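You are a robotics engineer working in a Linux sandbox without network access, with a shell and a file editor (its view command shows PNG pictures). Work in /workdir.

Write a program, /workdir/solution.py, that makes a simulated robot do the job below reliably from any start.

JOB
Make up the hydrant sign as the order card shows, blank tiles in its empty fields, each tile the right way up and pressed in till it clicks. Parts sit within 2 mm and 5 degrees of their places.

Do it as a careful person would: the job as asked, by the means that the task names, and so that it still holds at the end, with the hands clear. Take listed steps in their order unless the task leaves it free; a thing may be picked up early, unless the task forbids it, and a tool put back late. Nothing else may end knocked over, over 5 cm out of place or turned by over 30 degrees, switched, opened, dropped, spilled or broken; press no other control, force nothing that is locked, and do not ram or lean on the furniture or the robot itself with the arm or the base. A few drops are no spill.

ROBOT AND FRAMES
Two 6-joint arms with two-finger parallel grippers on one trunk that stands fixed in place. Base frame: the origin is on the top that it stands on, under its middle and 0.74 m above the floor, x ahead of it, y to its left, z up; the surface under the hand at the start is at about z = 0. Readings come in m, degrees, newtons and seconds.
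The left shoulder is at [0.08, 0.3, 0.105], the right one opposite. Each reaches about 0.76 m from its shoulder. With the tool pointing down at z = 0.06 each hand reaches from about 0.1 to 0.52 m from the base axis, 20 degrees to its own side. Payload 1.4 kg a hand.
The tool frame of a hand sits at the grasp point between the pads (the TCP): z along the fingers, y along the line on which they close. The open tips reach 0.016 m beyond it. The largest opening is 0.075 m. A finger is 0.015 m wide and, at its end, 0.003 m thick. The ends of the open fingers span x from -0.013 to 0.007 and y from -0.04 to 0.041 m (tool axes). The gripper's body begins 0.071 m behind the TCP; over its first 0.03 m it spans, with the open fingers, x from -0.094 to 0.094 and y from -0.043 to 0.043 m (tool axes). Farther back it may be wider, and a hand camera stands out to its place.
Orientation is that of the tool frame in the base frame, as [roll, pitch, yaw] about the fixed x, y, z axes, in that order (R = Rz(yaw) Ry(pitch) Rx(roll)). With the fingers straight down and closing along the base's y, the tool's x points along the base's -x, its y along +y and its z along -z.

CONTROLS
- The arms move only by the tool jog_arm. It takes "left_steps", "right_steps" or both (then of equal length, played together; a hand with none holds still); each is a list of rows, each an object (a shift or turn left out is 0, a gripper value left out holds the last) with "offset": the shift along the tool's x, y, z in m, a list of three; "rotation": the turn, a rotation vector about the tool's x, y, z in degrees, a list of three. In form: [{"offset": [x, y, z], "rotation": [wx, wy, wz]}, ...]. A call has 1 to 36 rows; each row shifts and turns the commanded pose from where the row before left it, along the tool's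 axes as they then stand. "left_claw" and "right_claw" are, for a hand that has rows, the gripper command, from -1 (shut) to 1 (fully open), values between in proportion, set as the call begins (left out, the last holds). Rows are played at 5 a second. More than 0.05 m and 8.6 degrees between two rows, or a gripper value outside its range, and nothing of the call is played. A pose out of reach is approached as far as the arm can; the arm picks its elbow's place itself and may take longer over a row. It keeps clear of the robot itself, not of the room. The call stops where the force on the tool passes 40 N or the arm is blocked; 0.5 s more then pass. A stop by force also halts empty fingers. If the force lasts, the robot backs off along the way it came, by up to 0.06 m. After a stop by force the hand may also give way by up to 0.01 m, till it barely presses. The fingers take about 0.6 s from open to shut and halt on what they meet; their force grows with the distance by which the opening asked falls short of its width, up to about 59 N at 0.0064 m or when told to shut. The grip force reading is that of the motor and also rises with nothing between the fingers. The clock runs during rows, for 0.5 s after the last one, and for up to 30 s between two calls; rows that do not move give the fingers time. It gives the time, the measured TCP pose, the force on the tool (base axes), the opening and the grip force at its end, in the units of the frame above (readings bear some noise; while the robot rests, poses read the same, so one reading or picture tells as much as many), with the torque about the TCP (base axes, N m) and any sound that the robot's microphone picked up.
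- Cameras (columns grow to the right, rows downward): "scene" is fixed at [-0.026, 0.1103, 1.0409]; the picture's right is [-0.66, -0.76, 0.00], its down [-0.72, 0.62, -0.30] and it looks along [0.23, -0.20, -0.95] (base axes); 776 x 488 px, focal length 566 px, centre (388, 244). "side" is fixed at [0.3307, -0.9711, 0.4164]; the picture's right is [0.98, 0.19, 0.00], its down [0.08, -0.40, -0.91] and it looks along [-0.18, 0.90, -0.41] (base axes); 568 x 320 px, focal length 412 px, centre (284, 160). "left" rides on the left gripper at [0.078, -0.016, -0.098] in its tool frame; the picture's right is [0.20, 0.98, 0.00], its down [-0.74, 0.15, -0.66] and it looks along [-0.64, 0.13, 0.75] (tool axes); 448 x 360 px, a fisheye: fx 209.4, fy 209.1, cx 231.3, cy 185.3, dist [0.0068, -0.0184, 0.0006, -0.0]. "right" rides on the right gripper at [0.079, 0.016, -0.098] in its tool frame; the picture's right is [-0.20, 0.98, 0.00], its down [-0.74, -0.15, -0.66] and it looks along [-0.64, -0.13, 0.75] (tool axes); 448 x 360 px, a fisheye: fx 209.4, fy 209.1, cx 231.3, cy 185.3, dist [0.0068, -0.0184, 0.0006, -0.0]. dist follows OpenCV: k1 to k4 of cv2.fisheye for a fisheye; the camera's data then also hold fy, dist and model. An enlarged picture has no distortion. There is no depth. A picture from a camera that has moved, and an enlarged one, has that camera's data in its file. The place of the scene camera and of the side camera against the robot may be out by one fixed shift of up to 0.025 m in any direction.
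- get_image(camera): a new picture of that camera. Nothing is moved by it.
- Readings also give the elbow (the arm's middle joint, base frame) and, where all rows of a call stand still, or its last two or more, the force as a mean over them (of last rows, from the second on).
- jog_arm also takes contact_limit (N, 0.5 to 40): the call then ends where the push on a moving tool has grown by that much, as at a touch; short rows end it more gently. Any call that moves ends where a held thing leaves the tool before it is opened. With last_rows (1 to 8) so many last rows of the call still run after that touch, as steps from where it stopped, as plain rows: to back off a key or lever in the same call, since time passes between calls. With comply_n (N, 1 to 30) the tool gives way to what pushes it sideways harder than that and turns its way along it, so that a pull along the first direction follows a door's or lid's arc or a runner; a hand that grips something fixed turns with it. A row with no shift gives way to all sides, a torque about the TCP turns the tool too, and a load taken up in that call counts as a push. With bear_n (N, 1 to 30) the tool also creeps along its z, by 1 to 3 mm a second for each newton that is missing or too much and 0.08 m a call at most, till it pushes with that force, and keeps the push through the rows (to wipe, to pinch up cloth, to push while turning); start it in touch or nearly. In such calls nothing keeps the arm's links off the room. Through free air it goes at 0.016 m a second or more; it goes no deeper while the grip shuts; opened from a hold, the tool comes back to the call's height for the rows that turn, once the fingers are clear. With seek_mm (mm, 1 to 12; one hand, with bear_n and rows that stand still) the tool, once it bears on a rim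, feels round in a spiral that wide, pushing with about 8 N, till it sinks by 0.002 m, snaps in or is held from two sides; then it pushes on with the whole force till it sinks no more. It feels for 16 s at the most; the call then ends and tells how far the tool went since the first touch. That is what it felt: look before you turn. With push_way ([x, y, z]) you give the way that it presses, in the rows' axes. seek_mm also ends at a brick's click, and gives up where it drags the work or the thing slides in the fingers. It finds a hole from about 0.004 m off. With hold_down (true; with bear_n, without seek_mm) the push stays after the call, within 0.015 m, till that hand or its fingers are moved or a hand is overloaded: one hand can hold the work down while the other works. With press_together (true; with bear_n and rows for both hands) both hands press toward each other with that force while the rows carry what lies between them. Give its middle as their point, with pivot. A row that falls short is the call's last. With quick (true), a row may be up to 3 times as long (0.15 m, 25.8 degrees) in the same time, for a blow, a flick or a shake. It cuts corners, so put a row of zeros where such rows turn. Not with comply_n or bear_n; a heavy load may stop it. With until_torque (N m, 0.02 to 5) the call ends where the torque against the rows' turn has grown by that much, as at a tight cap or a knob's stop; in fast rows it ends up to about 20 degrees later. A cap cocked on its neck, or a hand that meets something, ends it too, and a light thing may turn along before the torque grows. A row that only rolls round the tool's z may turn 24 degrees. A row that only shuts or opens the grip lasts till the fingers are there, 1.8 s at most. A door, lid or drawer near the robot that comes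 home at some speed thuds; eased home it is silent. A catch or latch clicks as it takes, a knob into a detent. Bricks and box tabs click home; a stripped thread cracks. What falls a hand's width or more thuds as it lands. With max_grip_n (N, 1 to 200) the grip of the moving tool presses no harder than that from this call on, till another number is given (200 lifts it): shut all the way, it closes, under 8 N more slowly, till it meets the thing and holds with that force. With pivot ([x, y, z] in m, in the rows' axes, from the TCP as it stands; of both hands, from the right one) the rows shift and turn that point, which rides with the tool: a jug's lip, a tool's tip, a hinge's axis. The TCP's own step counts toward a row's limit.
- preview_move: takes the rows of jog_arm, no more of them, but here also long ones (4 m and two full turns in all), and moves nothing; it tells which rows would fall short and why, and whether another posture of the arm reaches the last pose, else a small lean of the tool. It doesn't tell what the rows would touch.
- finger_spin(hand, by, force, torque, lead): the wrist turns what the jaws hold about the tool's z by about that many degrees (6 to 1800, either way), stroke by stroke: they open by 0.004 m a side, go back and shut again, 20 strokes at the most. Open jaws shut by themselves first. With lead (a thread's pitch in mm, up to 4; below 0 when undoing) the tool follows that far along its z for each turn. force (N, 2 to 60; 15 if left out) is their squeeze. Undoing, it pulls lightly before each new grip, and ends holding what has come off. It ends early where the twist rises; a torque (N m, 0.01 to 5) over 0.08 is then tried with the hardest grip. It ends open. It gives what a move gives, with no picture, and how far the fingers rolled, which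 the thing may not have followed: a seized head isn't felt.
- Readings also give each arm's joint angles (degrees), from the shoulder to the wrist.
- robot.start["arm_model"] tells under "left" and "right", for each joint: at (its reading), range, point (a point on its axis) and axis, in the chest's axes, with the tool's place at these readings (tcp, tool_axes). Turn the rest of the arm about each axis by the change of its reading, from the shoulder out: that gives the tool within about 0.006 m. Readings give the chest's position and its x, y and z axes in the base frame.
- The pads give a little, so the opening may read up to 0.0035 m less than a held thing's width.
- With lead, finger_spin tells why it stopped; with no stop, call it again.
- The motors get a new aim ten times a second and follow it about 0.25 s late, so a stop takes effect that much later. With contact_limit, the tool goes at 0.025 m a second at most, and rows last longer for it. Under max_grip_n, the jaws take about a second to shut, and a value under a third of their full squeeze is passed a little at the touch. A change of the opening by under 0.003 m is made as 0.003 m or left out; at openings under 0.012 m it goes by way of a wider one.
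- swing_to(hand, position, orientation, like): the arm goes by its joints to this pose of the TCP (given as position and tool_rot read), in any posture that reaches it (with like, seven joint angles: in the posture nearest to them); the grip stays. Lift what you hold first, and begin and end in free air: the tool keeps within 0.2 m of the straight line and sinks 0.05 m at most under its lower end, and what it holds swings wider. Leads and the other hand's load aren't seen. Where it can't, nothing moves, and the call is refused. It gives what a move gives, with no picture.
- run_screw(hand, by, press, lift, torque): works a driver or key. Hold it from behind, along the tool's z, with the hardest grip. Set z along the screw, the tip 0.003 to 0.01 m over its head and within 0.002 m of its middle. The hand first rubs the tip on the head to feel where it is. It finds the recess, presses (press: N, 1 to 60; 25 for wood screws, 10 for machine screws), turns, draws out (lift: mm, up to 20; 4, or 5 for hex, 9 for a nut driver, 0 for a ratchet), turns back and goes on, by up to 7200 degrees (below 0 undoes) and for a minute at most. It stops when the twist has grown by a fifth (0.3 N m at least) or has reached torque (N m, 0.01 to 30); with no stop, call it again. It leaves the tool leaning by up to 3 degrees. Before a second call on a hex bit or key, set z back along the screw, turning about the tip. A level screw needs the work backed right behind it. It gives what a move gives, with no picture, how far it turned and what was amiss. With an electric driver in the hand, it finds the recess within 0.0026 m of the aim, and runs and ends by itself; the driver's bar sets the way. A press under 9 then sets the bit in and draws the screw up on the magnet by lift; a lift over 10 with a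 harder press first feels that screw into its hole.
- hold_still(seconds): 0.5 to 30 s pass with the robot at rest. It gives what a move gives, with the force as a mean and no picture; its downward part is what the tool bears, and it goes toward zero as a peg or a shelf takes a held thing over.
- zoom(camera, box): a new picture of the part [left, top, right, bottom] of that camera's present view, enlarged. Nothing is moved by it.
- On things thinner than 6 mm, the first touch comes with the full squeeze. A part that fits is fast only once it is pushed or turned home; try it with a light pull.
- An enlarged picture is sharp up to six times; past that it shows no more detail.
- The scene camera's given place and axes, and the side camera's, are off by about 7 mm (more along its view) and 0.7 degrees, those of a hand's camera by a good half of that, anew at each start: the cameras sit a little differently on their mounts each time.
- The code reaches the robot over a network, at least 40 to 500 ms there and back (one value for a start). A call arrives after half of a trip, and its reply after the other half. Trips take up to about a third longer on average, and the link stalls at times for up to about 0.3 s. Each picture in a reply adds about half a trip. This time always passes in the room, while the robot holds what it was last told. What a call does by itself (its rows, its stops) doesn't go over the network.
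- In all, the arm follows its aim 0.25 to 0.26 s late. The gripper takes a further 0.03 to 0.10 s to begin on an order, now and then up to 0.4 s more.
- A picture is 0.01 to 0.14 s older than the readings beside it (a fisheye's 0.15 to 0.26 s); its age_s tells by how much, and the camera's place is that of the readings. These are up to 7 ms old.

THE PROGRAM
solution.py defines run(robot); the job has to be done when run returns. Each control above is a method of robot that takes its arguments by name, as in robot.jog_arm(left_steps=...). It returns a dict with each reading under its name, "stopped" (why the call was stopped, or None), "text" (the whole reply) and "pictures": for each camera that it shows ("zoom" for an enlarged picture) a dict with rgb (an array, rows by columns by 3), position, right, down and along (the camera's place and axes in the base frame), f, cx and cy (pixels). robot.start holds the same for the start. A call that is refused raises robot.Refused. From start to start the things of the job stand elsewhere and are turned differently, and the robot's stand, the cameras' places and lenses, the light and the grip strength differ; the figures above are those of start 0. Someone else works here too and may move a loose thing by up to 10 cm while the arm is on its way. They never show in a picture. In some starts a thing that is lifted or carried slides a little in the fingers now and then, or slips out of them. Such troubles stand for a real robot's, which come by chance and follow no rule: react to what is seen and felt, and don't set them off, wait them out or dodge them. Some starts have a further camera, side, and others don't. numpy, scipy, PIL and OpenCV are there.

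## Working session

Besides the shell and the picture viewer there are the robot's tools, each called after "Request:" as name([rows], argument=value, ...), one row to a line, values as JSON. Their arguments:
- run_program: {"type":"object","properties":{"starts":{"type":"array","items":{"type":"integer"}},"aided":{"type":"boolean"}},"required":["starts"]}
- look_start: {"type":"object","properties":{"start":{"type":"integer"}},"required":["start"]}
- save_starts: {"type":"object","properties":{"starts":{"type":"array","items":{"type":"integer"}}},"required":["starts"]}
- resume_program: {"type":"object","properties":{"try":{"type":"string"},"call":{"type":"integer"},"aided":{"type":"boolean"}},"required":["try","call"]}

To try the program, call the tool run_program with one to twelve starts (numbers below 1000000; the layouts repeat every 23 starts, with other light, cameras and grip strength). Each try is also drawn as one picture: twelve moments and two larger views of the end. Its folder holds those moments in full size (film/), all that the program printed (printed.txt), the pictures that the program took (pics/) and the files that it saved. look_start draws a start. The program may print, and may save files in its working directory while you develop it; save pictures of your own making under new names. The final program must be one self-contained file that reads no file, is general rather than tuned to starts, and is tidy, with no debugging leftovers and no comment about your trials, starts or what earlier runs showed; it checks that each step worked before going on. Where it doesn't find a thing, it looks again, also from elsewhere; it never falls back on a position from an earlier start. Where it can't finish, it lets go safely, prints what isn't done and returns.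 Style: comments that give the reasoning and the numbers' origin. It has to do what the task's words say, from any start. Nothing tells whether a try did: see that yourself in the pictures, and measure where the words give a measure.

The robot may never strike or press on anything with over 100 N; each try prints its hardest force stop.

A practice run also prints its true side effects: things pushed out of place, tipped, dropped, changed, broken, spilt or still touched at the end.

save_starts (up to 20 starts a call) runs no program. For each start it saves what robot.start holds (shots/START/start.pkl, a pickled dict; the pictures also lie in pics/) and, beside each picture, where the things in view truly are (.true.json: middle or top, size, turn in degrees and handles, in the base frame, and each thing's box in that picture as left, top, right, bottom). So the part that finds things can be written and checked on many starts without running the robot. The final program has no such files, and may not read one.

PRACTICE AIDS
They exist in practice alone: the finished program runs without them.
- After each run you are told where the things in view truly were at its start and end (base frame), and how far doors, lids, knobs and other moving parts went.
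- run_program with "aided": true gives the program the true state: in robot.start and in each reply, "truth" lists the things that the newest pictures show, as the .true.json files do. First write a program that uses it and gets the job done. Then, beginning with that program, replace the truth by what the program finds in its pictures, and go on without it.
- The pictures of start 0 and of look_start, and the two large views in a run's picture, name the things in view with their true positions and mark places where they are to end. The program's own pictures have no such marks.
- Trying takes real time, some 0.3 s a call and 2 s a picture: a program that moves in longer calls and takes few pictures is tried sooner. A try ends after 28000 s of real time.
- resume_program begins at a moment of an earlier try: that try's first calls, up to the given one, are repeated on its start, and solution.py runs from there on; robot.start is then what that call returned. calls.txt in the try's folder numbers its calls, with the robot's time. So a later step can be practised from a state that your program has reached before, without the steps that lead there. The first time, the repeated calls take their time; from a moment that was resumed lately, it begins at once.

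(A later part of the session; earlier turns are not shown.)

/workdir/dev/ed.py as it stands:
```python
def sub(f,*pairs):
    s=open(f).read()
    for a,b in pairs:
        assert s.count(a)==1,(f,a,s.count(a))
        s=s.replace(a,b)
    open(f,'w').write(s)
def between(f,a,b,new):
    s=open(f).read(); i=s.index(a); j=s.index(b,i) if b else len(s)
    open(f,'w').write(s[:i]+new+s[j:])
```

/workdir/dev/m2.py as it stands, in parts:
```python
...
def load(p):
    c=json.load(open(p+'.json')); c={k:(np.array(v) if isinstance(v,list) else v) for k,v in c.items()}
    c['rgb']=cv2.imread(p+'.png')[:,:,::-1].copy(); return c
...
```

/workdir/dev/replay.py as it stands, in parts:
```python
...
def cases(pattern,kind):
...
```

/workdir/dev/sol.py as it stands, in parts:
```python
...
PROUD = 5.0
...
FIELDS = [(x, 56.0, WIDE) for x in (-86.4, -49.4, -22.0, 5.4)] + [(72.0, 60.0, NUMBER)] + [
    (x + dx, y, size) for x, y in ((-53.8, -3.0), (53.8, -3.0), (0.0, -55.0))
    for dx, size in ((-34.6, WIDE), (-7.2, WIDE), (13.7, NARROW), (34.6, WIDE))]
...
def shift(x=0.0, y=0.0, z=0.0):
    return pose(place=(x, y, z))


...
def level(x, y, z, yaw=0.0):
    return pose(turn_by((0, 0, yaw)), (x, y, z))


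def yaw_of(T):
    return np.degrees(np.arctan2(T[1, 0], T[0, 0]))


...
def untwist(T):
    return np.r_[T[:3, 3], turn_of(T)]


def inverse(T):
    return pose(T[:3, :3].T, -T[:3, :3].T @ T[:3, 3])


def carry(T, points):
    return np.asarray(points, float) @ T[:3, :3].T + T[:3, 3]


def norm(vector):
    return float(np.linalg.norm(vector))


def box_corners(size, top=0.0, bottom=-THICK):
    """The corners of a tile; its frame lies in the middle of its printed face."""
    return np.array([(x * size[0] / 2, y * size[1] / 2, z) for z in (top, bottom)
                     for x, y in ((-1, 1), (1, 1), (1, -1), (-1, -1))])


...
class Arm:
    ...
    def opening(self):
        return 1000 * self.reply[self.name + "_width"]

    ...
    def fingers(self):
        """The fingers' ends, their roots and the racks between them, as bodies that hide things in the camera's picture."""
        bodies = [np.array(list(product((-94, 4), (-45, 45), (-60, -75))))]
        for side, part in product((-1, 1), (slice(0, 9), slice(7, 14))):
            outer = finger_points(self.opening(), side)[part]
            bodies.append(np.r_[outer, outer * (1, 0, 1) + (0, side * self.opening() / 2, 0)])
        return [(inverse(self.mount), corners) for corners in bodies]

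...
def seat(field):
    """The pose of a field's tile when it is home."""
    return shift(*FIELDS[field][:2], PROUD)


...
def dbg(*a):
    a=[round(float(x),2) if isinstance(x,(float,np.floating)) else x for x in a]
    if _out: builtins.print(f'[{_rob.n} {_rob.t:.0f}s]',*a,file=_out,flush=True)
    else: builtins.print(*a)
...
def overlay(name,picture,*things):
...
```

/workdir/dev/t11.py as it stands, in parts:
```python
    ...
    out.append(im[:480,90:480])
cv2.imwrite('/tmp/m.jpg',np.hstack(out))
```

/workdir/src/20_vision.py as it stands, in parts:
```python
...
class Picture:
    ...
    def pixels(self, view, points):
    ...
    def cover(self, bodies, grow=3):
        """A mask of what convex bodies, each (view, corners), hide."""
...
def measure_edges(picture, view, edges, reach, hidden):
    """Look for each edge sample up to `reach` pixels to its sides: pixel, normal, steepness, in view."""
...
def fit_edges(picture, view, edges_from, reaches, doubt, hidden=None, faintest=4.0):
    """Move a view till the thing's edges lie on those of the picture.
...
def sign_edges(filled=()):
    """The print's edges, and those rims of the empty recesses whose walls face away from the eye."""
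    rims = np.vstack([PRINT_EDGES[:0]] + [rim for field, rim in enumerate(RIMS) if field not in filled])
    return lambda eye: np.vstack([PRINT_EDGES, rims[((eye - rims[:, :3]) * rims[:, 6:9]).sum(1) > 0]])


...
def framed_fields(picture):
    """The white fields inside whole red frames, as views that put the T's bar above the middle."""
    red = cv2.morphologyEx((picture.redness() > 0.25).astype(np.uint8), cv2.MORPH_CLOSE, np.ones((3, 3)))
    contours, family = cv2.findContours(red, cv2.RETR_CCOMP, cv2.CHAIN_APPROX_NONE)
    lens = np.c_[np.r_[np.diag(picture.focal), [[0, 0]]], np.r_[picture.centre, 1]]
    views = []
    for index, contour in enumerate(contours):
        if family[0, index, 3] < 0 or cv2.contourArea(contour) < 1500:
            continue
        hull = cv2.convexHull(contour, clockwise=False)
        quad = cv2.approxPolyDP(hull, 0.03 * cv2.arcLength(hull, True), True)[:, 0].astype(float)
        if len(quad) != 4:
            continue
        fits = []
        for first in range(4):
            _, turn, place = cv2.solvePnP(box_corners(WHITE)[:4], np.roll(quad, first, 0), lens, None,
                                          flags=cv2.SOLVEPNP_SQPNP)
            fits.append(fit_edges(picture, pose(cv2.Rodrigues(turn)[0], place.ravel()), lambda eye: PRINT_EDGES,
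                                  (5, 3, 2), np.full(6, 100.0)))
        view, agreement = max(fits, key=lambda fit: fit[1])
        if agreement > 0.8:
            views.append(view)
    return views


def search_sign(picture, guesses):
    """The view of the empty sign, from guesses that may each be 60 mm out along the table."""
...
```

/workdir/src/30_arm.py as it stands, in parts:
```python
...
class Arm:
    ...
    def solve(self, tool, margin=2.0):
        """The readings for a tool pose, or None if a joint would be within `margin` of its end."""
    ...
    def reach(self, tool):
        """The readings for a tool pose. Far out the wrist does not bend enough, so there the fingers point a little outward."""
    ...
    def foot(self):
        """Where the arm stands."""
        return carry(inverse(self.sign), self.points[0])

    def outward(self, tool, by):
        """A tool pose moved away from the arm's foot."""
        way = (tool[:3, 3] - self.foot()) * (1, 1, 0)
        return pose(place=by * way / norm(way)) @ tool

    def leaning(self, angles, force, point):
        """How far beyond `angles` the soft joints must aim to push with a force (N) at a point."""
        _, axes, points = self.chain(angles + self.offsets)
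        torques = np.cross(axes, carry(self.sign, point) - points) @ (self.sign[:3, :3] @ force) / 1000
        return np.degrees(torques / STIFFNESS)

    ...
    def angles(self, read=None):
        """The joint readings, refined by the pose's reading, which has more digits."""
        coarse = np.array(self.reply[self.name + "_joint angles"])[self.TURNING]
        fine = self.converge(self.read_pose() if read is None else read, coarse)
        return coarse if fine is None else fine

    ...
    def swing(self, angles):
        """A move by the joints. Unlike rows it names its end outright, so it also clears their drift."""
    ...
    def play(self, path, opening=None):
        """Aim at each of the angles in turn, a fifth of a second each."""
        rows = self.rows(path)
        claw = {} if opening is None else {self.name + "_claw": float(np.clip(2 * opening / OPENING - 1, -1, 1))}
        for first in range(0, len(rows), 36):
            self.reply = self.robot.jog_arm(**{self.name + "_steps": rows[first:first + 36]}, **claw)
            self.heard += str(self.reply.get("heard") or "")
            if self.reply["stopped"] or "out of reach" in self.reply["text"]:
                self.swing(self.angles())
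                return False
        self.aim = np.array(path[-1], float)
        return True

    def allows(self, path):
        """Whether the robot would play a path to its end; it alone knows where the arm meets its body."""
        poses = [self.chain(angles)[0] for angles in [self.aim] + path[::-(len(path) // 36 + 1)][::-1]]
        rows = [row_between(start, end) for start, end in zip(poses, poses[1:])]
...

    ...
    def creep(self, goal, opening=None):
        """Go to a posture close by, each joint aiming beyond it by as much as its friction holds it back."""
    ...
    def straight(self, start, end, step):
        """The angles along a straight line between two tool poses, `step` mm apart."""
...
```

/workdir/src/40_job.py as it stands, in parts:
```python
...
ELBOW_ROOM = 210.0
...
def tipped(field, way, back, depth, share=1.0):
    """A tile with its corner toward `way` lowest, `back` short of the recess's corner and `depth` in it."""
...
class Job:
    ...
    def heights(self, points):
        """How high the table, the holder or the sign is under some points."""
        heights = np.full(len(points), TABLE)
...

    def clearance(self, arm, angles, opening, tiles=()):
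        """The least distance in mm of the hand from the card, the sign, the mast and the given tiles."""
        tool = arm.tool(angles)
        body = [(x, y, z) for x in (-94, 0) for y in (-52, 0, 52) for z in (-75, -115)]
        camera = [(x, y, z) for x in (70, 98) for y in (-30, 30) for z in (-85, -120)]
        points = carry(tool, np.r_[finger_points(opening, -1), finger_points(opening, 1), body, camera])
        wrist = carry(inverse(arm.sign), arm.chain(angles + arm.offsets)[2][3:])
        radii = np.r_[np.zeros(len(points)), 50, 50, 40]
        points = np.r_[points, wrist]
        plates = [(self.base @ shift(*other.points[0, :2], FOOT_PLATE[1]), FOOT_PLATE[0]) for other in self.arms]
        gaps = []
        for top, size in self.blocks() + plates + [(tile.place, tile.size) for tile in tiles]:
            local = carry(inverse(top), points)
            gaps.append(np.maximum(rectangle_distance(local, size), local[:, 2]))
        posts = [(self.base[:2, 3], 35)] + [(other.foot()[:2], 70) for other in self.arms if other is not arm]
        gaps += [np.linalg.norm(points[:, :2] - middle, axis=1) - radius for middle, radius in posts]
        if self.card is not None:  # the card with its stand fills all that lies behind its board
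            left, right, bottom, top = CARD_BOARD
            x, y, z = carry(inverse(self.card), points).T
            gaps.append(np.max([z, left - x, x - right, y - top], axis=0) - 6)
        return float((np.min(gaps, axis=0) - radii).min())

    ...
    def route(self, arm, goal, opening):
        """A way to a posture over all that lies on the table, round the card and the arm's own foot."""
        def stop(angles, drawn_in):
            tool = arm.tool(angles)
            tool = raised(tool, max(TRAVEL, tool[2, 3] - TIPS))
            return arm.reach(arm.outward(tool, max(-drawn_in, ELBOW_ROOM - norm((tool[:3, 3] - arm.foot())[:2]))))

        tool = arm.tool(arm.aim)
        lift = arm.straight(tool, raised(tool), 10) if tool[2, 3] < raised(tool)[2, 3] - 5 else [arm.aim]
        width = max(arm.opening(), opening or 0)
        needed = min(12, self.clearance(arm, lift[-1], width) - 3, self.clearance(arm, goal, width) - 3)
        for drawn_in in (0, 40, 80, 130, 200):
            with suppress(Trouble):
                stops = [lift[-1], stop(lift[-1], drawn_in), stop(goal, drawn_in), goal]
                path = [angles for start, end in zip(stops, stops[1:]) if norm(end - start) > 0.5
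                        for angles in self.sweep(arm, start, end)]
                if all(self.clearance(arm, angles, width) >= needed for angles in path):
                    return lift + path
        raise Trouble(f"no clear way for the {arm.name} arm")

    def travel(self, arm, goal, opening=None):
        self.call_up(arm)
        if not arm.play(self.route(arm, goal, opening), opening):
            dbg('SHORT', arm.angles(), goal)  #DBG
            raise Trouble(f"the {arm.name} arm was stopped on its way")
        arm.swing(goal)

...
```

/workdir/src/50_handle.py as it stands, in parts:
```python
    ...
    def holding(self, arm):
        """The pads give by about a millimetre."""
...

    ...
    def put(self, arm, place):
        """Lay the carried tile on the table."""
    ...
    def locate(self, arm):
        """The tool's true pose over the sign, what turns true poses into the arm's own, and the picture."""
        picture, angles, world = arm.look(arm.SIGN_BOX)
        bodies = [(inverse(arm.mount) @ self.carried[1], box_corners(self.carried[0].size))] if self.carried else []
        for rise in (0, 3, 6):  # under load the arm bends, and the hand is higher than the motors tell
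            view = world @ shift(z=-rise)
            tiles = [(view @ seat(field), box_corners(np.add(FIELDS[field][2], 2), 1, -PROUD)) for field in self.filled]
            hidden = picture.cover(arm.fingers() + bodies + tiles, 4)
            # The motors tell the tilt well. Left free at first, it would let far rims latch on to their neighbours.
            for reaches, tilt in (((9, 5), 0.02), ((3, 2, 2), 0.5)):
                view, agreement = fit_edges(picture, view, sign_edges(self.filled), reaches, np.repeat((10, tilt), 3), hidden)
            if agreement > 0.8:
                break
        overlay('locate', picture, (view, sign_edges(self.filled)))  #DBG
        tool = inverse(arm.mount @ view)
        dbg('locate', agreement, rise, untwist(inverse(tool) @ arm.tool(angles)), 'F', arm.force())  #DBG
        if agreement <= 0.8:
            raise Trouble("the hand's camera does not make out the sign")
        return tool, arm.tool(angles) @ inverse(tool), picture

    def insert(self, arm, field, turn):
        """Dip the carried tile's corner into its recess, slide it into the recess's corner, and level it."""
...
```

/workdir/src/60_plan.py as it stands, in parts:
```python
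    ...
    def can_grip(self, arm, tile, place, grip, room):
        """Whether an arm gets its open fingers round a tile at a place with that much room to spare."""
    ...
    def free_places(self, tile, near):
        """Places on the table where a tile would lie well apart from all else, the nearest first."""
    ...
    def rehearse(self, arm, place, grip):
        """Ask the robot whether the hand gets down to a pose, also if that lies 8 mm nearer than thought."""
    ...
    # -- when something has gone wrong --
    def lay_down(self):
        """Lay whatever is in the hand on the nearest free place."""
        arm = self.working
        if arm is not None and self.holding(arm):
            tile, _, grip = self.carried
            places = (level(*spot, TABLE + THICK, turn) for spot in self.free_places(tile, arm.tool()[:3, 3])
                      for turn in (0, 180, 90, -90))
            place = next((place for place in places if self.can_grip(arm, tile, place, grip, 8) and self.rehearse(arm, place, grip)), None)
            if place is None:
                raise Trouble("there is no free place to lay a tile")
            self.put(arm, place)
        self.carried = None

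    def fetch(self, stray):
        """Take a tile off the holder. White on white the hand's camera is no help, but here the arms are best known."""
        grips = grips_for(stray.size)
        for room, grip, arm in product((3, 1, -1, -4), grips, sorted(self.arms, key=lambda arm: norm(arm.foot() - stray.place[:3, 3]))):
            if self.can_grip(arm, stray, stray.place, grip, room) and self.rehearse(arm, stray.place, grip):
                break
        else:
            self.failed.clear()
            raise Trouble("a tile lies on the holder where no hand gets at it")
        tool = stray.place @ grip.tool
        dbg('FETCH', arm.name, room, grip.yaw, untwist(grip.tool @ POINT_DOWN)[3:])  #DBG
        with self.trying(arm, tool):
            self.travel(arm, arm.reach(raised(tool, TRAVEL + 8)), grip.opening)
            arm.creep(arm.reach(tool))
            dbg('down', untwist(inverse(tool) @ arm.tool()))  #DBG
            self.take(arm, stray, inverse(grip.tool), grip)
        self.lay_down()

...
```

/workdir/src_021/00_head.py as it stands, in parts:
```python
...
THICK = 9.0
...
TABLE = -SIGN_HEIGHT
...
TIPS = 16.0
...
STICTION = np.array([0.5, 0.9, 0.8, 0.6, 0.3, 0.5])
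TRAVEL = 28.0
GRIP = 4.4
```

Request:
run_program(starts=[0,13,19,6])

```text
start 0: the program ran to its end; ended at 1299 s after 966 calls; force stops 0; side effects: sign tile12 is still touched; picture: runs/023_start0/film.png
truly, at the start (base frame, m): letter tile middle [0.227, -0.402, 0.005], turned -122.0 degrees; digit tile middle [0.286, 0.223, 0.005], turned -123.0 degrees; digit tile middle [0.422, -0.304, 0.005], turned 138.0 degrees; digit tile middle [0.239, 0.068, 0.005], turned -87.0 degrees; number tile middle [0.434, -0.367, 0.005], turned -141.0 degrees; digit tile middle [0.343, -0.495, 0.005], turned 63.0 degrees; digit tile middle [0.305, 0.08, 0.005], turned -82.0 degrees; comma tile middle [0.35, 0.312, 0.005], turned -173.0 degrees; digit tile middle [0.343, -0.407, 0.005], turned -96.0 degrees; blank tile middle [0.275, -0.35, 0.005], turned -74.0 degrees; blank tile middle [0.391, 0.128, 0.005], turned -103.0 degrees; narrow blank tile middle [0.117, -0.221, 0.005], turned 65.0 degrees; blank tile middle [0.15, 0.069, 0.005], turned -55.0 degrees; blank tile middle [0.37, 0.21, 0.005], turned -76.0 degrees; digit tile middle [0.25, 0.163, 0.005], turned -57.0 degrees; comma tile middle [0.108, -0.514, 0.005], turned -169.0 degrees
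truly, at the end (base frame, m): letter tile middle [0.374, -0.034, 0.017], turned -90.0 degrees; digit tile middle [0.315, -0.032, 0.017], turned -90.0 degrees; digit tile middle [0.374, -0.098, 0.017], turned -90.0 degrees; digit tile middle [0.374, -0.125, 0.017], turned -90.0 degrees; number tile middle [0.378, -0.192, 0.017], turned -90.0 degrees; digit tile middle [0.374, -0.071, 0.017], turned -90.0 degrees; digit tile middle [0.315, -0.059, 0.017], turned -90.0 degrees; comma tile middle [0.263, -0.134, 0.017], turned -90.0 degrees; digit tile middle [0.315, -0.101, 0.017], turned -90.0 degrees; blank tile middle [0.263, -0.085, 0.017], turned -90.0 degrees; blank tile middle [0.391, 0.128, 0.005], turned -103.0 degrees; narrow blank tile middle [-0.079, -0.54, 0.102], turned -29.0 degrees; blank tile middle [0.15, 0.069, 0.005], turned -55.0 degrees; blank tile middle [0.37, 0.21, 0.005], turned -76.0 degrees; digit tile middle [0.263, -0.113, 0.017], turned -90.0 degrees; comma tile middle [0.315, -0.08, 0.017], turned -90.0 degrees
Stopped: there is no free place to lay a tile.
Not done: there is no free place to lay a tile.
Not done: fields [10, 11, 12, 13], counted in reading order, are not as the card shows.

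start 13: the program ran to its end; ended at 1562 s after 860 calls; force stops 0; side effects: none; picture: runs/023_start13/film.png
truly, at the start (base frame, m): letter tile middle [0.231, -0.372, 0.005], turned -98.0 degrees; digit tile middle [0.231, 0.182, 0.005], turned -88.0 degrees; digit tile middle [0.39, -0.321, 0.005], turned -85.0 degrees; digit tile middle [0.256, 0.069, 0.005], turned -91.0 degrees; number tile middle [0.415, -0.402, 0.005], turned -147.0 degrees; digit tile middle [0.319, -0.506, 0.005], turned -179.0 degrees; digit tile middle [0.321, 0.056, 0.005], turned 147.0 degrees; comma tile middle [0.257, 0.249, 0.005], turned -7.0 degrees; digit tile middle [0.323, -0.366, 0.005], turned -89.0 degrees; blank tile middle [0.311, -0.31, 0.005], turned -72.0 degrees; blank tile middle [0.291, 0.178, 0.005], turned -85.0 degrees; narrow blank tile middle [0.122, -0.245, 0.005], turned 69.0 degrees; blank tile middle [0.256, 0.122, 0.005], turned -82.0 degrees; blank tile middle [0.389, 0.212, 0.005], turned -99.0 degrees; digit tile middle [0.411, 0.154, 0.005], turned -95.0 degrees; comma tile middle [0.131, -0.486, 0.005], turned -50.0 degrees
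truly, at the end (base frame, m): letter tile middle [0.374, -0.034, 0.017], turned -90.0 degrees; digit tile middle [0.315, -0.031, 0.017], turned -90.0 degrees; digit tile middle [0.374, -0.098, 0.017], turned -90.0 degrees; digit tile middle [0.374, -0.125, 0.017], turned -90.0 degrees; number tile middle [0.378, -0.192, 0.017], turned -90.0 degrees; digit tile middle [0.374, -0.071, 0.017], turned -91.0 degrees; digit tile middle [0.315, -0.059, 0.017], turned -90.0 degrees; comma tile middle [0.315, -0.08, 0.017], turned -89.0 degrees; digit tile middle [0.315, -0.101, 0.017], turned -90.0 degrees; blank tile middle [0.315, -0.167, 0.017], turned -90.0 degrees; blank tile middle [0.315, -0.139, 0.017], turned -90.0 degrees; narrow blank tile middle [0.315, -0.188, 0.017], turned -90.0 degrees; blank tile middle [0.263, -0.085, 0.017], turned 90.0 degrees; blank tile middle [0.315, -0.209, 0.017], turned 90.0 degrees; digit tile middle [0.263, -0.113, 0.017], turned -90.0 degrees; comma tile middle [0.263, -0.134, 0.017], turned -91.0 degrees
Done: every tile has snapped in, and the sign reads as the card does.

start 19: the program ran to its end; ended at 1282 s after 847 calls; force stops 0; side effects: none; picture: runs/023_start19/film.png
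truly, at the start (base frame, m): letter tile middle [0.182, -0.457, 0.005], turned 64.0 degrees; digit tile middle [0.274, 0.101, 0.005], turned -95.0 degrees; digit tile middle [0.372, -0.437, 0.005], turned -28.0 degrees; digit tile middle [0.164, -0.02, 0.005], turned -86.0 degrees; number tile middle [0.402, -0.547, 0.005], turned -102.0 degrees; digit tile middle [0.196, -0.592, 0.005], turned -14.0 degrees; digit tile middle [0.244, -0.031, 0.005], turned -72.0 degrees; comma tile middle [0.096, 0.027, 0.005], turned 158.0 degrees; digit tile middle [0.306, -0.478, 0.005], turned -118.0 degrees; blank tile middle [0.24, -0.41, 0.005], turned -89.0 degrees; blank tile middle [0.393, 0.029, 0.005], turned -65.0 degrees; narrow blank tile middle [0.148, -0.283, 0.005], turned 0.0 degrees; blank tile middle [0.315, -0.032, 0.005], turned -73.0 degrees; blank tile middle [0.419, 0.123, 0.005], turned -98.0 degrees; digit tile middle [0.231, 0.048, 0.005], turned -87.0 degrees; comma tile middle [0.079, -0.476, 0.005], turned 18.0 degrees
truly, at the end (base frame, m): letter tile middle [0.374, -0.133, 0.017], turned -90.0 degrees; digit tile middle [0.315, -0.132, 0.017], turned -90.0 degrees; digit tile middle [0.374, -0.198, 0.017], turned -90.0 degrees; digit tile middle [0.374, -0.225, 0.017], turned -90.0 degrees; number tile middle [0.378, -0.292, 0.017], turned -90.0 degrees; digit tile middle [0.374, -0.17, 0.017], turned -90.0 degrees; digit tile middle [0.315, -0.159, 0.017], turned -90.0 degrees; comma tile middle [0.263, -0.234, 0.017], turned -90.0 degrees; digit tile middle [0.315, -0.201, 0.017], turned -90.0 degrees; blank tile middle [0.315, -0.267, 0.017], turned -90.0 degrees; blank tile middle [0.263, -0.185, 0.017], turned -90.0 degrees; narrow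 blank tile middle [0.315, -0.288, 0.017], turned -89.0 degrees; blank tile middle [0.315, -0.239, 0.017], turned -90.0 degrees; blank tile middle [0.315, -0.309, 0.017], turned 90.0 degrees; digit tile middle [0.263, -0.213, 0.017], turned -90.0 degrees; comma tile middle [0.315, -0.18, 0.017], turned -90.0 degrees
Done: every tile has snapped in, and the sign reads as the card does.

start 6: the program ran to its end; ended at 1178 s after 781 calls; force stops 0; side effects: none; picture: runs/023_start6/film.png
truly, at the start (base frame, m): letter tile middle [0.146, -0.247, 0.005], turned 120.0 degrees; digit tile middle [0.325, 0.236, 0.005], turned -83.0 degrees; digit tile middle [0.372, -0.316, 0.005], turned -84.0 degrees; digit tile middle [0.168, 0.054, 0.005], turned -90.0 degrees; number tile middle [0.506, -0.307, 0.005], turned 143.0 degrees; digit tile middle [0.232, -0.286, 0.005], turned -58.0 degrees; digit tile middle [0.227, 0.115, 0.005], turned -97.0 degrees; comma tile middle [0.165, 0.25, 0.005], turned -96.0 degrees; digit tile middle [0.328, -0.364, 0.005], turned -98.0 degrees; blank tile middle [0.297, -0.256, 0.005], turned 167.0 degrees; blank tile middle [0.402, 0.183, 0.005], turned -80.0 degrees; narrow blank tile middle [0.234, -0.236, 0.005], turned -83.0 degrees; blank tile middle [0.187, 0.204, 0.005], turned -121.0 degrees; blank tile middle [0.428, 0.267, 0.005], turned -113.0 degrees; digit tile middle [0.316, 0.168, 0.005], turned -77.0 degrees; comma tile middle [0.258, -0.359, 0.005], turned 105.0 degrees
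truly, at the end (base frame, m): letter tile middle [0.146, -0.247, 0.005], turned 120.0 degrees; digit tile middle [0.315, 0.019, 0.017], turned -90.0 degrees; digit tile middle [0.374, -0.048, 0.017], turned -90.0 degrees; digit tile middle [0.374, -0.075, 0.017], turned -90.0 degrees; number tile middle [0.378, -0.142, 0.017], turned -90.0 degrees; digit tile middle [0.374, -0.021, 0.017], turned -90.0 degrees; digit tile middle [0.315, -0.009, 0.017], turned -90.0 degrees; comma tile middle [0.263, -0.084, 0.017], turned -90.0 degrees; digit tile middle [0.315, -0.051, 0.017], turned -90.0 degrees; blank tile middle [0.315, -0.117, 0.017], turned -90.0 degrees; blank tile middle [0.315, -0.089, 0.017], turned -90.0 degrees; narrow blank tile middle [0.315, -0.138, 0.017], turned -90.0 degrees; blank tile middle [0.263, -0.035, 0.017], turned -90.0 degrees; blank tile middle [0.315, -0.159, 0.017], turned 90.0 degrees; digit tile middle [0.263, -0.063, 0.017], turned -90.0 degrees; comma tile middle [0.315, -0.03, 0.017], turned -90.0 degrees
Stopped: the right arm cannot swing there: it found no way there; nothing moved.
Not done: the right arm cannot swing there: it found no way there; nothing moved.
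Not done: fields [1], counted in reading order, are not as the card shows.
```

```bash
cd /workdir; for s in 0 6; do python3 dev/rep.py runs/023_start$s | grep -E "!|==|real|loose" | cut -c1-230; done; for s in 13 19; do python3 dev/rep.py runs/023_start$s | grep -E "!|==|real|loose" | cut -c1-200; done
```

```text
== runs/023_start0
[67 83s] loose 16 {15}
[116 155s] loose 17 set()
154 R0 r25 g0 (3, 0) !160 a tile is not where it was seen
722 R4 r12 g90 (100,-200)->(-11,-163) [13.7 -10.5 104.3] !732 the right arm cannot swing there: it found no way there; nothing moved !961 there is no free place to lay a tile !961 there is no free place to lay a tile !961 there is
[965 1299s] real 1279.86 cpu 121.45
== runs/023_start6
[83 97s] loose 17 {14}
[89 111s] loose 17 set()
549 R5 r25 g180 (8, 180) !558 a tile is not where it was seen S0.25 (-155.6 -105.3 -3.6 -25.3 1.0 173.8)
742 R19 r25 g180 (176,-172)->(188,-44) [-35.8 -4.7 -161.4] !751 the right arm cannot swing there: it found no way there; nothing moved !752 the right arm cannot swing there: it found no way there; nothing moved !753 the right arm 
[766 1178s] real 1082.95 cpu 44.48
== runs/023_start13
[76 101s] loose 17 set()
[76 101s] loose 17 set()
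574 R12 r25 g180 (12, 0) n3 z-10.9 !600 the hand's camera does not make out the sign S0.39 (162.3 -2.6 -7.3 0.0 0.0 -0.0)
[860 1561s] real 1435.79 cpu 47.94
== runs/023_start19
[77 90s] loose 16 {15}
[130 163s] loose 17 set()
[847 1282s] real 1213.31 cpu 51.27
```

```bash
cd /workdir; sed -n '/^\[722/,/^\[76[0-9]/p' runs/023_start0/out.txt | cut -c1-220 | head -14; echo; sed -n '/^\[742/,/^\[753/p' runs/023_start6/out.txt | grep -v refused | cut -c1-220 | tail -12; python3 - <<'E'
import pickle
for s,ns in ((0,range(727,738)),(6,range(748,754))):
    log={e[0]:e for e in pickle.load(open(f'/workdir/runs/023_start{s}/log.pkl','rb'))}
    for n in ns:
        e=log[n]; print(n,e[1],{k:(v if not isinstance(v,list) else [round(x,3) for x in v]) for k,v in e[2].items() if k in('like','position')},e[3].get('right_joint angles'),e[3].get('right_position'))
E
sed -n '/^\[574/,/^\[600/p' runs/023_start13/out.txt | grep -v creep | cut -c1-170
```

```text
[722 1187s] refused
[722 1187s] PLAN right (12.0, 38.0) [ 100.16 -200.36   -7.3     0.     -0.    154.75] 90 [ 13.73 -10.54 104.32] [ -10.61 -162.66   -7.3     0.      0.      0.  ]
[728 1196s] seen 0.8 [-2.26  2.87  1.59 -0.02 -0.01  0.05] (12.0, 38.0) rise 0.0
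[729 1200s] creep [ 23.64 -17.95 138.97  71.97  82.01  33.64] move [ -0.32   2.83   7.83 -10.58   0.15  -0.43] used [-0.24  0.41  0.35 -0.22  0.18 -0.33] lag [-0.11  0.35  0.17 -0.17  0.28 -0.38] miss [ 0.58 -0.33  0.63 
[730 1200s] near 0.0 1.0 place [ 100.77 -203.84   -6.75   -0.01   -0.1   154.88] off [-1.09  0.89  0.45  0.31  0.2  -0.26]
[732 1204s] TROUBLE the right arm cannot swing there: it found no way there; nothing moved
[732 1204s] checkpoint trouble
[961 1204s] TROUBLE there is no free place to lay a tile
[961 1204s] checkpoint trouble
[961 1204s] TROUBLE there is no free place to lay a tile
[961 1204s] checkpoint trouble
[961 1204s] TROUBLE there is no free place to lay a tile
[961 1204s] checkpoint trouble
[961 1204s] TROUBLE there is no free place to lay a tile

[742 1149s] PLAN right (25.0, 38.0) [ 176.01 -171.99   -7.3     0.     -0.     30.47] 180 [ -35.78   -4.71 -161.37] [188.47 -43.89  -7.3    0.     0.     0.  ]
[748 1160s] seen 1.0 [-1.51 -3.66  2.23  0.    0.    0.08] (25.0, 38.0) rise -0.1
[749 1163s] creep [-10.52 -12.09 139.04  72.93  76.44  35.  ] move [ -0.58   4.66   6.8  -10.98   0.35  -0.74] used [-0.26  0.38  0.26 -0.18  0.18 -0.26] lag [-0.03  0.69  0.5  -0.9   0.3  -0.29] miss [ 1.23 -0.1  -1.9  
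[750 1163s] near 0.0 1.0 place [ 176.64 -175.72   -6.49   -0.      0.     30.74] off [-0.36  0.12  4.12 -0.07  0.32 -0.42]
[751 1164s] TROUBLE the right arm cannot swing there: it found no way there; nothing moved
[751 1164s] checkpoint trouble
[752 1165s] TROUBLE the right arm cannot swing there: it found no way there; nothing moved
[752 1165s] checkpoint trouble
[753 1166s] TROUBLE the right arm cannot swing there: it found no way there; nothing moved
727 jog_arm {} [23.5, -18.0, 0.0, 139.0, 72.0, 82.0, 33.5] [0.1243, -0.2204, 0.0604]
728 zoom {} None None
729 jog_arm {} [23.1, -15.1, 0.0, 147.0, 61.4, 82.1, 33.2] [0.1187, -0.224, 0.0204]
730 zoom {} None None
731 jog_arm {} [23.4, -14.8, 0.0, 147.0, 61.5, 82.1, 33.2] [0.1176, -0.2242, 0.0202]
732 jog_arm {} [23.3, -17.8, 0.0, 143.1, 68.6, 82.1, 33.2] [0.1162, -0.225, 0.0442]
733 preview_move {} None None
734 preview_move {} None None
735 preview_move {} None None
736 preview_move {} None None
737 preview_move {} None None
748 zoom {} None None
749 jog_arm {} [-11.4, -7.7, 0.0, 145.6, 62.6, 76.6, 34.3] [0.1494, -0.2541, 0.0223]
750 zoom {} None None
751 jog_arm {} [-11.1, -8.5, 0.0, 144.6, 65.0, 76.6, 34.1] [0.1481, -0.2538, 0.0298]
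752 jog_arm {} [-11.2, -8.5, 0.0, 144.6, 65.0, 76.6, 34.0] [0.1482, -0.2539, 0.0298]
753 jog_arm {} [-11.2, -8.5, 0.0, 144.5, 65.0, 76.6, 34.0] [0.1482, -0.2539, 0.0299]
[574 1029s] PLAN right (25.0, 38.0) [-191.1    10.49   -7.3     0.      0.     45.17] 180 [  0.   0. 180.] (12, 0)
[583 1050s] seen 1.0 [ 1.09  3.43  2.46  0.   -0.01  0.36] (25.0, 38.0) rise 0.0
[585 1054s] near 0.0 1.0 place [-192.63   13.45   -5.6     0.08   -0.08   45.48] off [-1.26  0.05  1.27  0.03  0.23  0.26]
[588 1059s] near -0.38 1.0 place [-192.39   14.18   -5.31    0.13   -0.14   45.39] off [-0.75 -0.19  2.44 -0.1   0.15  0.11]
[591 1063s] near -1.11 1.0 place [-192.56   13.97   -5.24    0.18   -0.2    45.29] off [ 0.12  0.34  0.42 -0.   -0.14 -0.26]
[594 1067s] held 0.9 37.2 [   0.05    0.26  -10.88    2.71    0.14 -179.82] moved [ 0.06 -0.26  0.94 -0.09  1.58  0.16]
[598 1074s] locate 1.0 0 [-1.39 -0.93  1.39  0.23 -0.54  0.09] F [0.17 0.35 0.68]
[598 1074s] held 0.73 37.2 [   0.04    0.26  -10.84    2.77    0.14 -179.82] moved [ 0.02 -0.    0.04 -0.    0.04  0.  ]
[598 1074s] hover [-1.93  0.21 -0.16 -0.27  0.79  0.08]
[600 1081s] locate 0.64 6 [ 1.55 -3.05  2.17  0.77 -0.84  0.12] F [-3.31  4.39  6.  ]
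```

```bash
cd /workdir; cat > dev/t9.py <<'E'
from replay import *
out=[]
for c in cases('runs/023_start*','locate'):
    if float(c['rest'].split()[0])>0.93: continue
    job,arm,picture,world=c['job'],c['arm'],c['picture'],c['world']
    filled=set(job.filled); bodies=[]
    if arm.opening()<5: filled.add(c['field'])
    else: bodies=[(inverse(arm.mount)@c['held'],box_corners(c['size']))]
    for rise in (0,3,6)[::-1]:
        view=world@shift(z=-rise)
        tiles=[(view@seat(f),box_corners(np.add(FIELDS[f][2],2),1,-PROUD)) for f in filled]
        hidden=picture.cover(arm.fingers()+bodies+tiles,4)
        for reaches,tilt in (((9,5),.02),((3,2,2),.5)):
            view,a=fit_edges(picture,view,sign_edges(filled),reaches,np.repeat((10,tilt),3),hidden)
        print(c['run'],c['n'],rise,round(a,2),untwist(arm.mount@view@inverse(arm.mount@world)))
    e=sign_edges(filled)(inverse(view)[:3,3]); f,nn,st,vis=measure_edges(picture,view,e,2,hidden); u=picture.pixels(view,e[:,:3])
    ok=(st>4)&(np.abs(((u-f)*nn).sum(1))<0.8); k=1.7
    im=cv2.resize(picture.rgb[...,::-1].copy(),None,fx=k,fy=k,interpolation=cv2.INTER_CUBIC)
    for p,o in zip(u[vis],ok[vis]): cv2.circle(im,tuple(((p+.5)*k).astype(int).tolist()),2,(0,255,0) if o else (255,0,255),-1)
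    out.append(im)
cv2.imwrite('/tmp/m.jpg',np.hstack(out[:2]))
E
python3 dev/t9.py
```

```text
runs/023_start13 600 6 0.64 [ 1.55 -3.05  2.17  0.77 -0.84  0.12]
runs/023_start13 600 3 0.65 [ 1.55 -3.09  2.21  0.77 -0.79  0.16]
runs/023_start13 600 0 0.64 [ 1.54 -3.09  2.22  0.77 -0.79  0.16]
```

View /tmp/m.jpg

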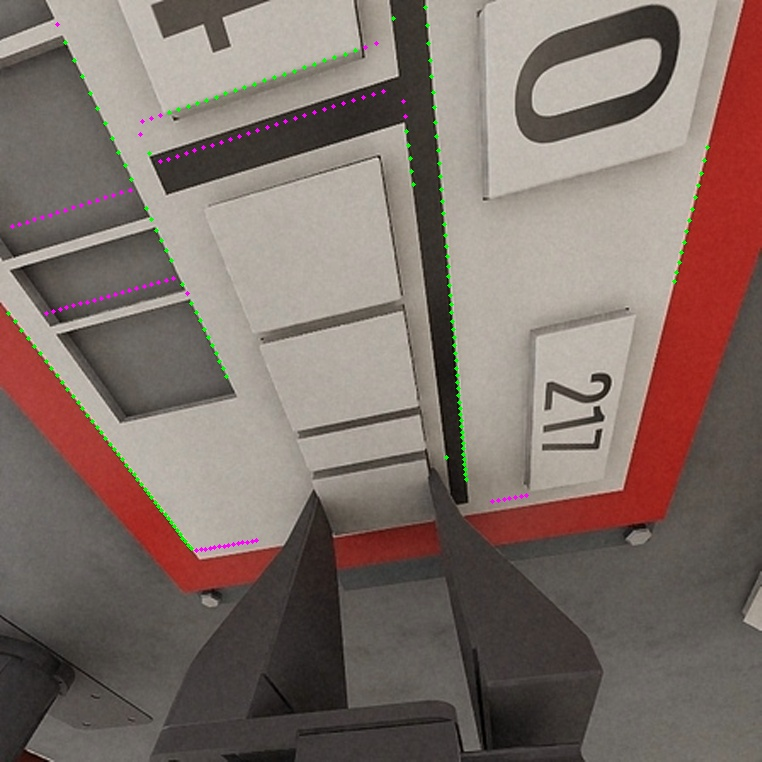

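```bash
cd /workdir; grep -n "raised(" src/*.py | cut -c1-190; grep -n "shift(z=1[28])" src/*.py | cut -c1-170
```

```text
src/40_job.py:48:def raised(tool, tips=TRAVEL):
src/40_job.py:143:            tool = raised(tool, max(TRAVEL, tool[2, 3] - TIPS))
src/40_job.py:147:        lift = arm.straight(tool, raised(tool), 10) if tool[2, 3] < raised(tool)[2, 3] - 5 else [arm.aim]
src/50_handle.py:5:        self.travel(arm, arm.reach(raised(tile.place @ grip.tool)), grip.opening)
src/50_handle.py:52:        arm.play(arm.straight(arm.tool(), raised(arm.tool()), 8) + [arm.reach(raised(arm.tool()))])
src/50_handle.py:91:        self.travel(arm, arm.reach(raised(tool)))
src/50_handle.py:132:        self.travel(arm, arm.reach(raised(tipped(field, ways[0], BACK, 0) @ inverse(held))))
src/60_plan.py:36:                   for angles in (arm.solve(stop, 3) for stop in (tool, raised(tool))))
src/60_plan.py:109:        stops = [arm.solve(stop, margin=0) for stop in (arm.outward(raised(tool), -8), arm.outward(tool, -8))]
src/60_plan.py:111:            if all(angles is not None for angles in stops) and arm.allows(self.route(arm, arm.reach(raised(tool)), grip.opening) + stops):
src/60_plan.py:173:            self.travel(arm, arm.reach(raised(tool, TRAVEL + 8)), grip.opening)
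src/50_handle.py:42:            arm.play([arm.reach(shift(z=18) @ place @ grip.tool)] * 2)
src/50_handle.py:85:        arm.creep(arm.reach(shift(z=12) @ arm.tool()))
src/50_handle.py:155:            arm.play([arm.angles()] + [arm.reach(shift(z=12) @ arm.tool())] * 2)
```

```bash
cd /workdir; python3 - <<'E'
import sys; sys.path.insert(0,'dev')
from ed import *
sub('src/00_head.py',('TRAVEL = 28.0\n','TRAVEL = 28.0\nCRAMPED = 150.0\n'))
sub('src/30_arm.py',
('''    def leaning(self, angles''','''    def radius(self, tool):
        return norm((tool[:3, 3] - self.foot())[:2])

    def lifted(self, tool, by=None):
        """A tool pose so much higher, or else high enough to travel.

        Beside the arm's foot it also lies farther out, or the rising hand would meet the shoulder.
        """
        by = max(TRAVEL + TIPS - tool[2, 3], 0) if by is None else by
        return self.outward(shift(z=by) @ tool, by / 2 if self.radius(tool) < CRAMPED else 0)

    def leaning(self, angles'''),
('''                self.swing(self.angles())
                return False
''','''                dbg('SHORT', self.reply["text"][:400])  #DBG
                self.aim = self.angles()
                with suppress(Trouble):  # close to its body the robot refuses every swing
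                    self.swing(self.aim)
                return False
'''))
sub('src/40_job.py',
('''def raised(tool, tips=TRAVEL):
    return shift(z=tips + TIPS - tool[2, 3]) @ tool


''',''),
('''            tool = arm.tool(angles)
            tool = raised(tool, max(TRAVEL, tool[2, 3] - TIPS))
            return arm.reach(arm.outward(tool, max(-drawn_in, ELBOW_ROOM - norm((tool[:3, 3] - arm.foot())[:2]))))''',
'''            tool = arm.lifted(arm.tool(angles))
            return arm.reach(arm.outward(tool, max(-drawn_in, ELBOW_ROOM - arm.radius(tool))))'''),
("arm.straight(tool, raised(tool), 10) if tool[2, 3] < raised(tool)[2, 3] - 5 else","arm.straight(tool, arm.lifted(tool), 10) if tool[2, 3] < TRAVEL + TIPS - 5 else"),
('''            dbg('SHORT', arm.angles(), goal)  #DBG
''','''            if arm.radius(arm.tool()) < CRAMPED:  # get out of the corner, or the next way ends there too
                arm.play([arm.reach(arm.outward(arm.tool(), 15))] * 2)
'''))
sub('src/50_handle.py',
("raised(tile.place @ grip.tool)","arm.lifted(tile.place @ grip.tool)"),
('''        arm.play(arm.straight(arm.tool(), raised(arm.tool()), 8) + [arm.reach(raised(arm.tool()))])
''','''        path = arm.straight(arm.tool(), arm.lifted(arm.tool()), 8)
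        arm.play(path + path[-1:])
'''),
("arm.reach(raised(tool))","arm.reach(arm.lifted(tool))"),
("raised(tipped(","arm.lifted(tipped("),
("arm.reach(shift(z=18) @ place @ grip.tool)","arm.reach(arm.lifted(place @ grip.tool, 18))"),
("arm.creep(arm.reach(shift(z=12) @ arm.tool()))","arm.creep(arm.reach(arm.lifted(arm.tool(), 12)))"),
("[arm.reach(shift(z=12) @ arm.tool())] * 2","[arm.reach(arm.lifted(arm.tool(), 12))] * 2"))
between('src/50_handle.py','        for rise in (0, 3, 6):',"        overlay('locate'",'''        fits = []
        for x, y in product((0, -3, 3), repeat=2):  # under load the hand is up to 4 mm from where the motors tell
            view = world @ shift(x, y)
            tiles = [(view @ seat(field), box_corners(np.add(FIELDS[field][2], 2), 1, -PROUD)) for field in self.filled]
            hidden = picture.cover(arm.fingers() + bodies + tiles, 4)
            # The motors tell the tilt well. Left free at first, it would let far rims latch on to their neighbours.
            for reaches, tilt in (((9, 5), 0.02), ((3, 2, 2), 0.5)):
                view, agreement = fit_edges(picture, view, sign_edges(self.filled), reaches, np.repeat((10, tilt), 3), hidden)
            fits.append((view, agreement))
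            if agreement > 0.95:
                break
        view, agreement = max(fits, key=lambda fit: fit[1])
''')
sub('src/50_handle.py',("agreement, rise, untwist(inverse(tool)","agreement, len(fits), untwist(inverse(tool)"))
sub('src/60_plan.py',
("(tool, raised(tool))))","(tool, arm.lifted(tool))))"),
('''        stops = [arm.solve(stop, margin=0) for stop in (arm.outward(raised(tool), -8), arm.outward(tool, -8))]
        with suppress(Trouble):
            if all(angles is not None for angles in stops) and arm.allows(self.route(arm, arm.reach(raised(tool)), grip.opening) + stops):
                return True
''','''        with suppress(Trouble):
            nearer = arm.outward(tool, -8)
            if arm.allows(self.route(arm, arm.reach(arm.lifted(tool)), grip.opening) + arm.straight(arm.lifted(nearer), nearer, 15)):
                return True
'''),
("arm.reach(raised(tool, TRAVEL + 8))","arm.reach(arm.lifted(tool, TRAVEL))"))
between('src/60_plan.py','    def lay_down(self):','    def fetch(self','''    def lay_down(self):
        """Lay whatever is in the hand on the nearest free place; if the hand gets to none, right below."""
        arm = self.working
        if arm is not None and self.holding(arm):
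            tile, held, grip = self.carried
            here = arm.tool() @ held
            places = (level(*spot, TABLE + THICK, turn) for spot in self.free_places(tile, here[:3, 3]) for turn in (0, 180, 90, -90))
            places = islice((place for place in places if self.can_grip(arm, tile, place, grip, 8)), 20)
            below = level(*here[:2, 3], self.heights(carry(here, box_corners(tile.size))).max() + THICK, yaw_of(here))
            self.put(arm, next((place for place in places if self.rehearse(arm, place, grip)), below))
        self.carried = None

''')
E
python3 dev/build.py dev/xall.py; sed -n 1,60p dev/dry.py | head -40
```

```text
from sol import *
import sys,time
def dry(job):
    n=0;t0=time.time();sw=0;log=[]
    while len(job.filled)<17:
        m=job.plan()
        if m is None: log.append('NONE'+str(job.open_fields())); break
        arm,tile,grip,goal=m; yaw=grip.yaw
        sw+=job.working is not arm; job.working=arm
        if isinstance(goal,tuple): job.filled.add(goal[0]); job.loose.remove(tile); log.append(f'{arm.name[0]}{goal[0]}')
        else: log.append(f'{arm.name[0]}[{tile.place[0,3]:.0f},{tile.place[1,3]:.0f}>{goal[0,3]:.0f},{goal[1,3]:.0f} g{yaw}]'); tile.place=goal
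        n+=1
        if n>40: break
    print(' '.join(log),'switches',sw,'cpu',round(time.time()-t0,1))
for f in sys.argv[1:]:
    job,_=restore(f)
    job.__dict__.update(reached={},failed=[],carried=None)
    for t in job.loose: t.rise=0; t.place[2,3]=TABLE+THICK
    dry(job)
    if len(job.filled)<17:
        for t in job.loose:
            print(t.size,untwist(t.place),job.fields_for(t),[(a.name,round(norm((t.place[:3,3]-a.foot())[:2])),sum(job.can_grip(a,t,t.place,g,-1) for g in grips_for(t.size))) for a in job.arms])
        print([(a.name,f,y) for a in job.arms for f in job.open_fields() for y in (0,180) if job.can_set(a,f,y)])
```

```bash
cd /workdir; python3 dev/dry.py runs/022_start*/c*prep.pkl 2>&1 | awk '{n=gsub(/\[/,"["); print n" relays", ($0~/NONE/?"NONE":"ok"), $(NF-2), $NF}'
```

```text
3 relays ok 1 3.6
4 relays ok 4 5.1
4 relays ok 3 6.0
6 relays ok 4 7.0
3 relays ok 2 3.8
7 relays ok 5 9.1
5 relays NONE 3 6.0
3 relays ok ('right', 54)]
awk: cmd. line:1: (FILENAME=- FNR=9) fatal: attempt to access field -1
```

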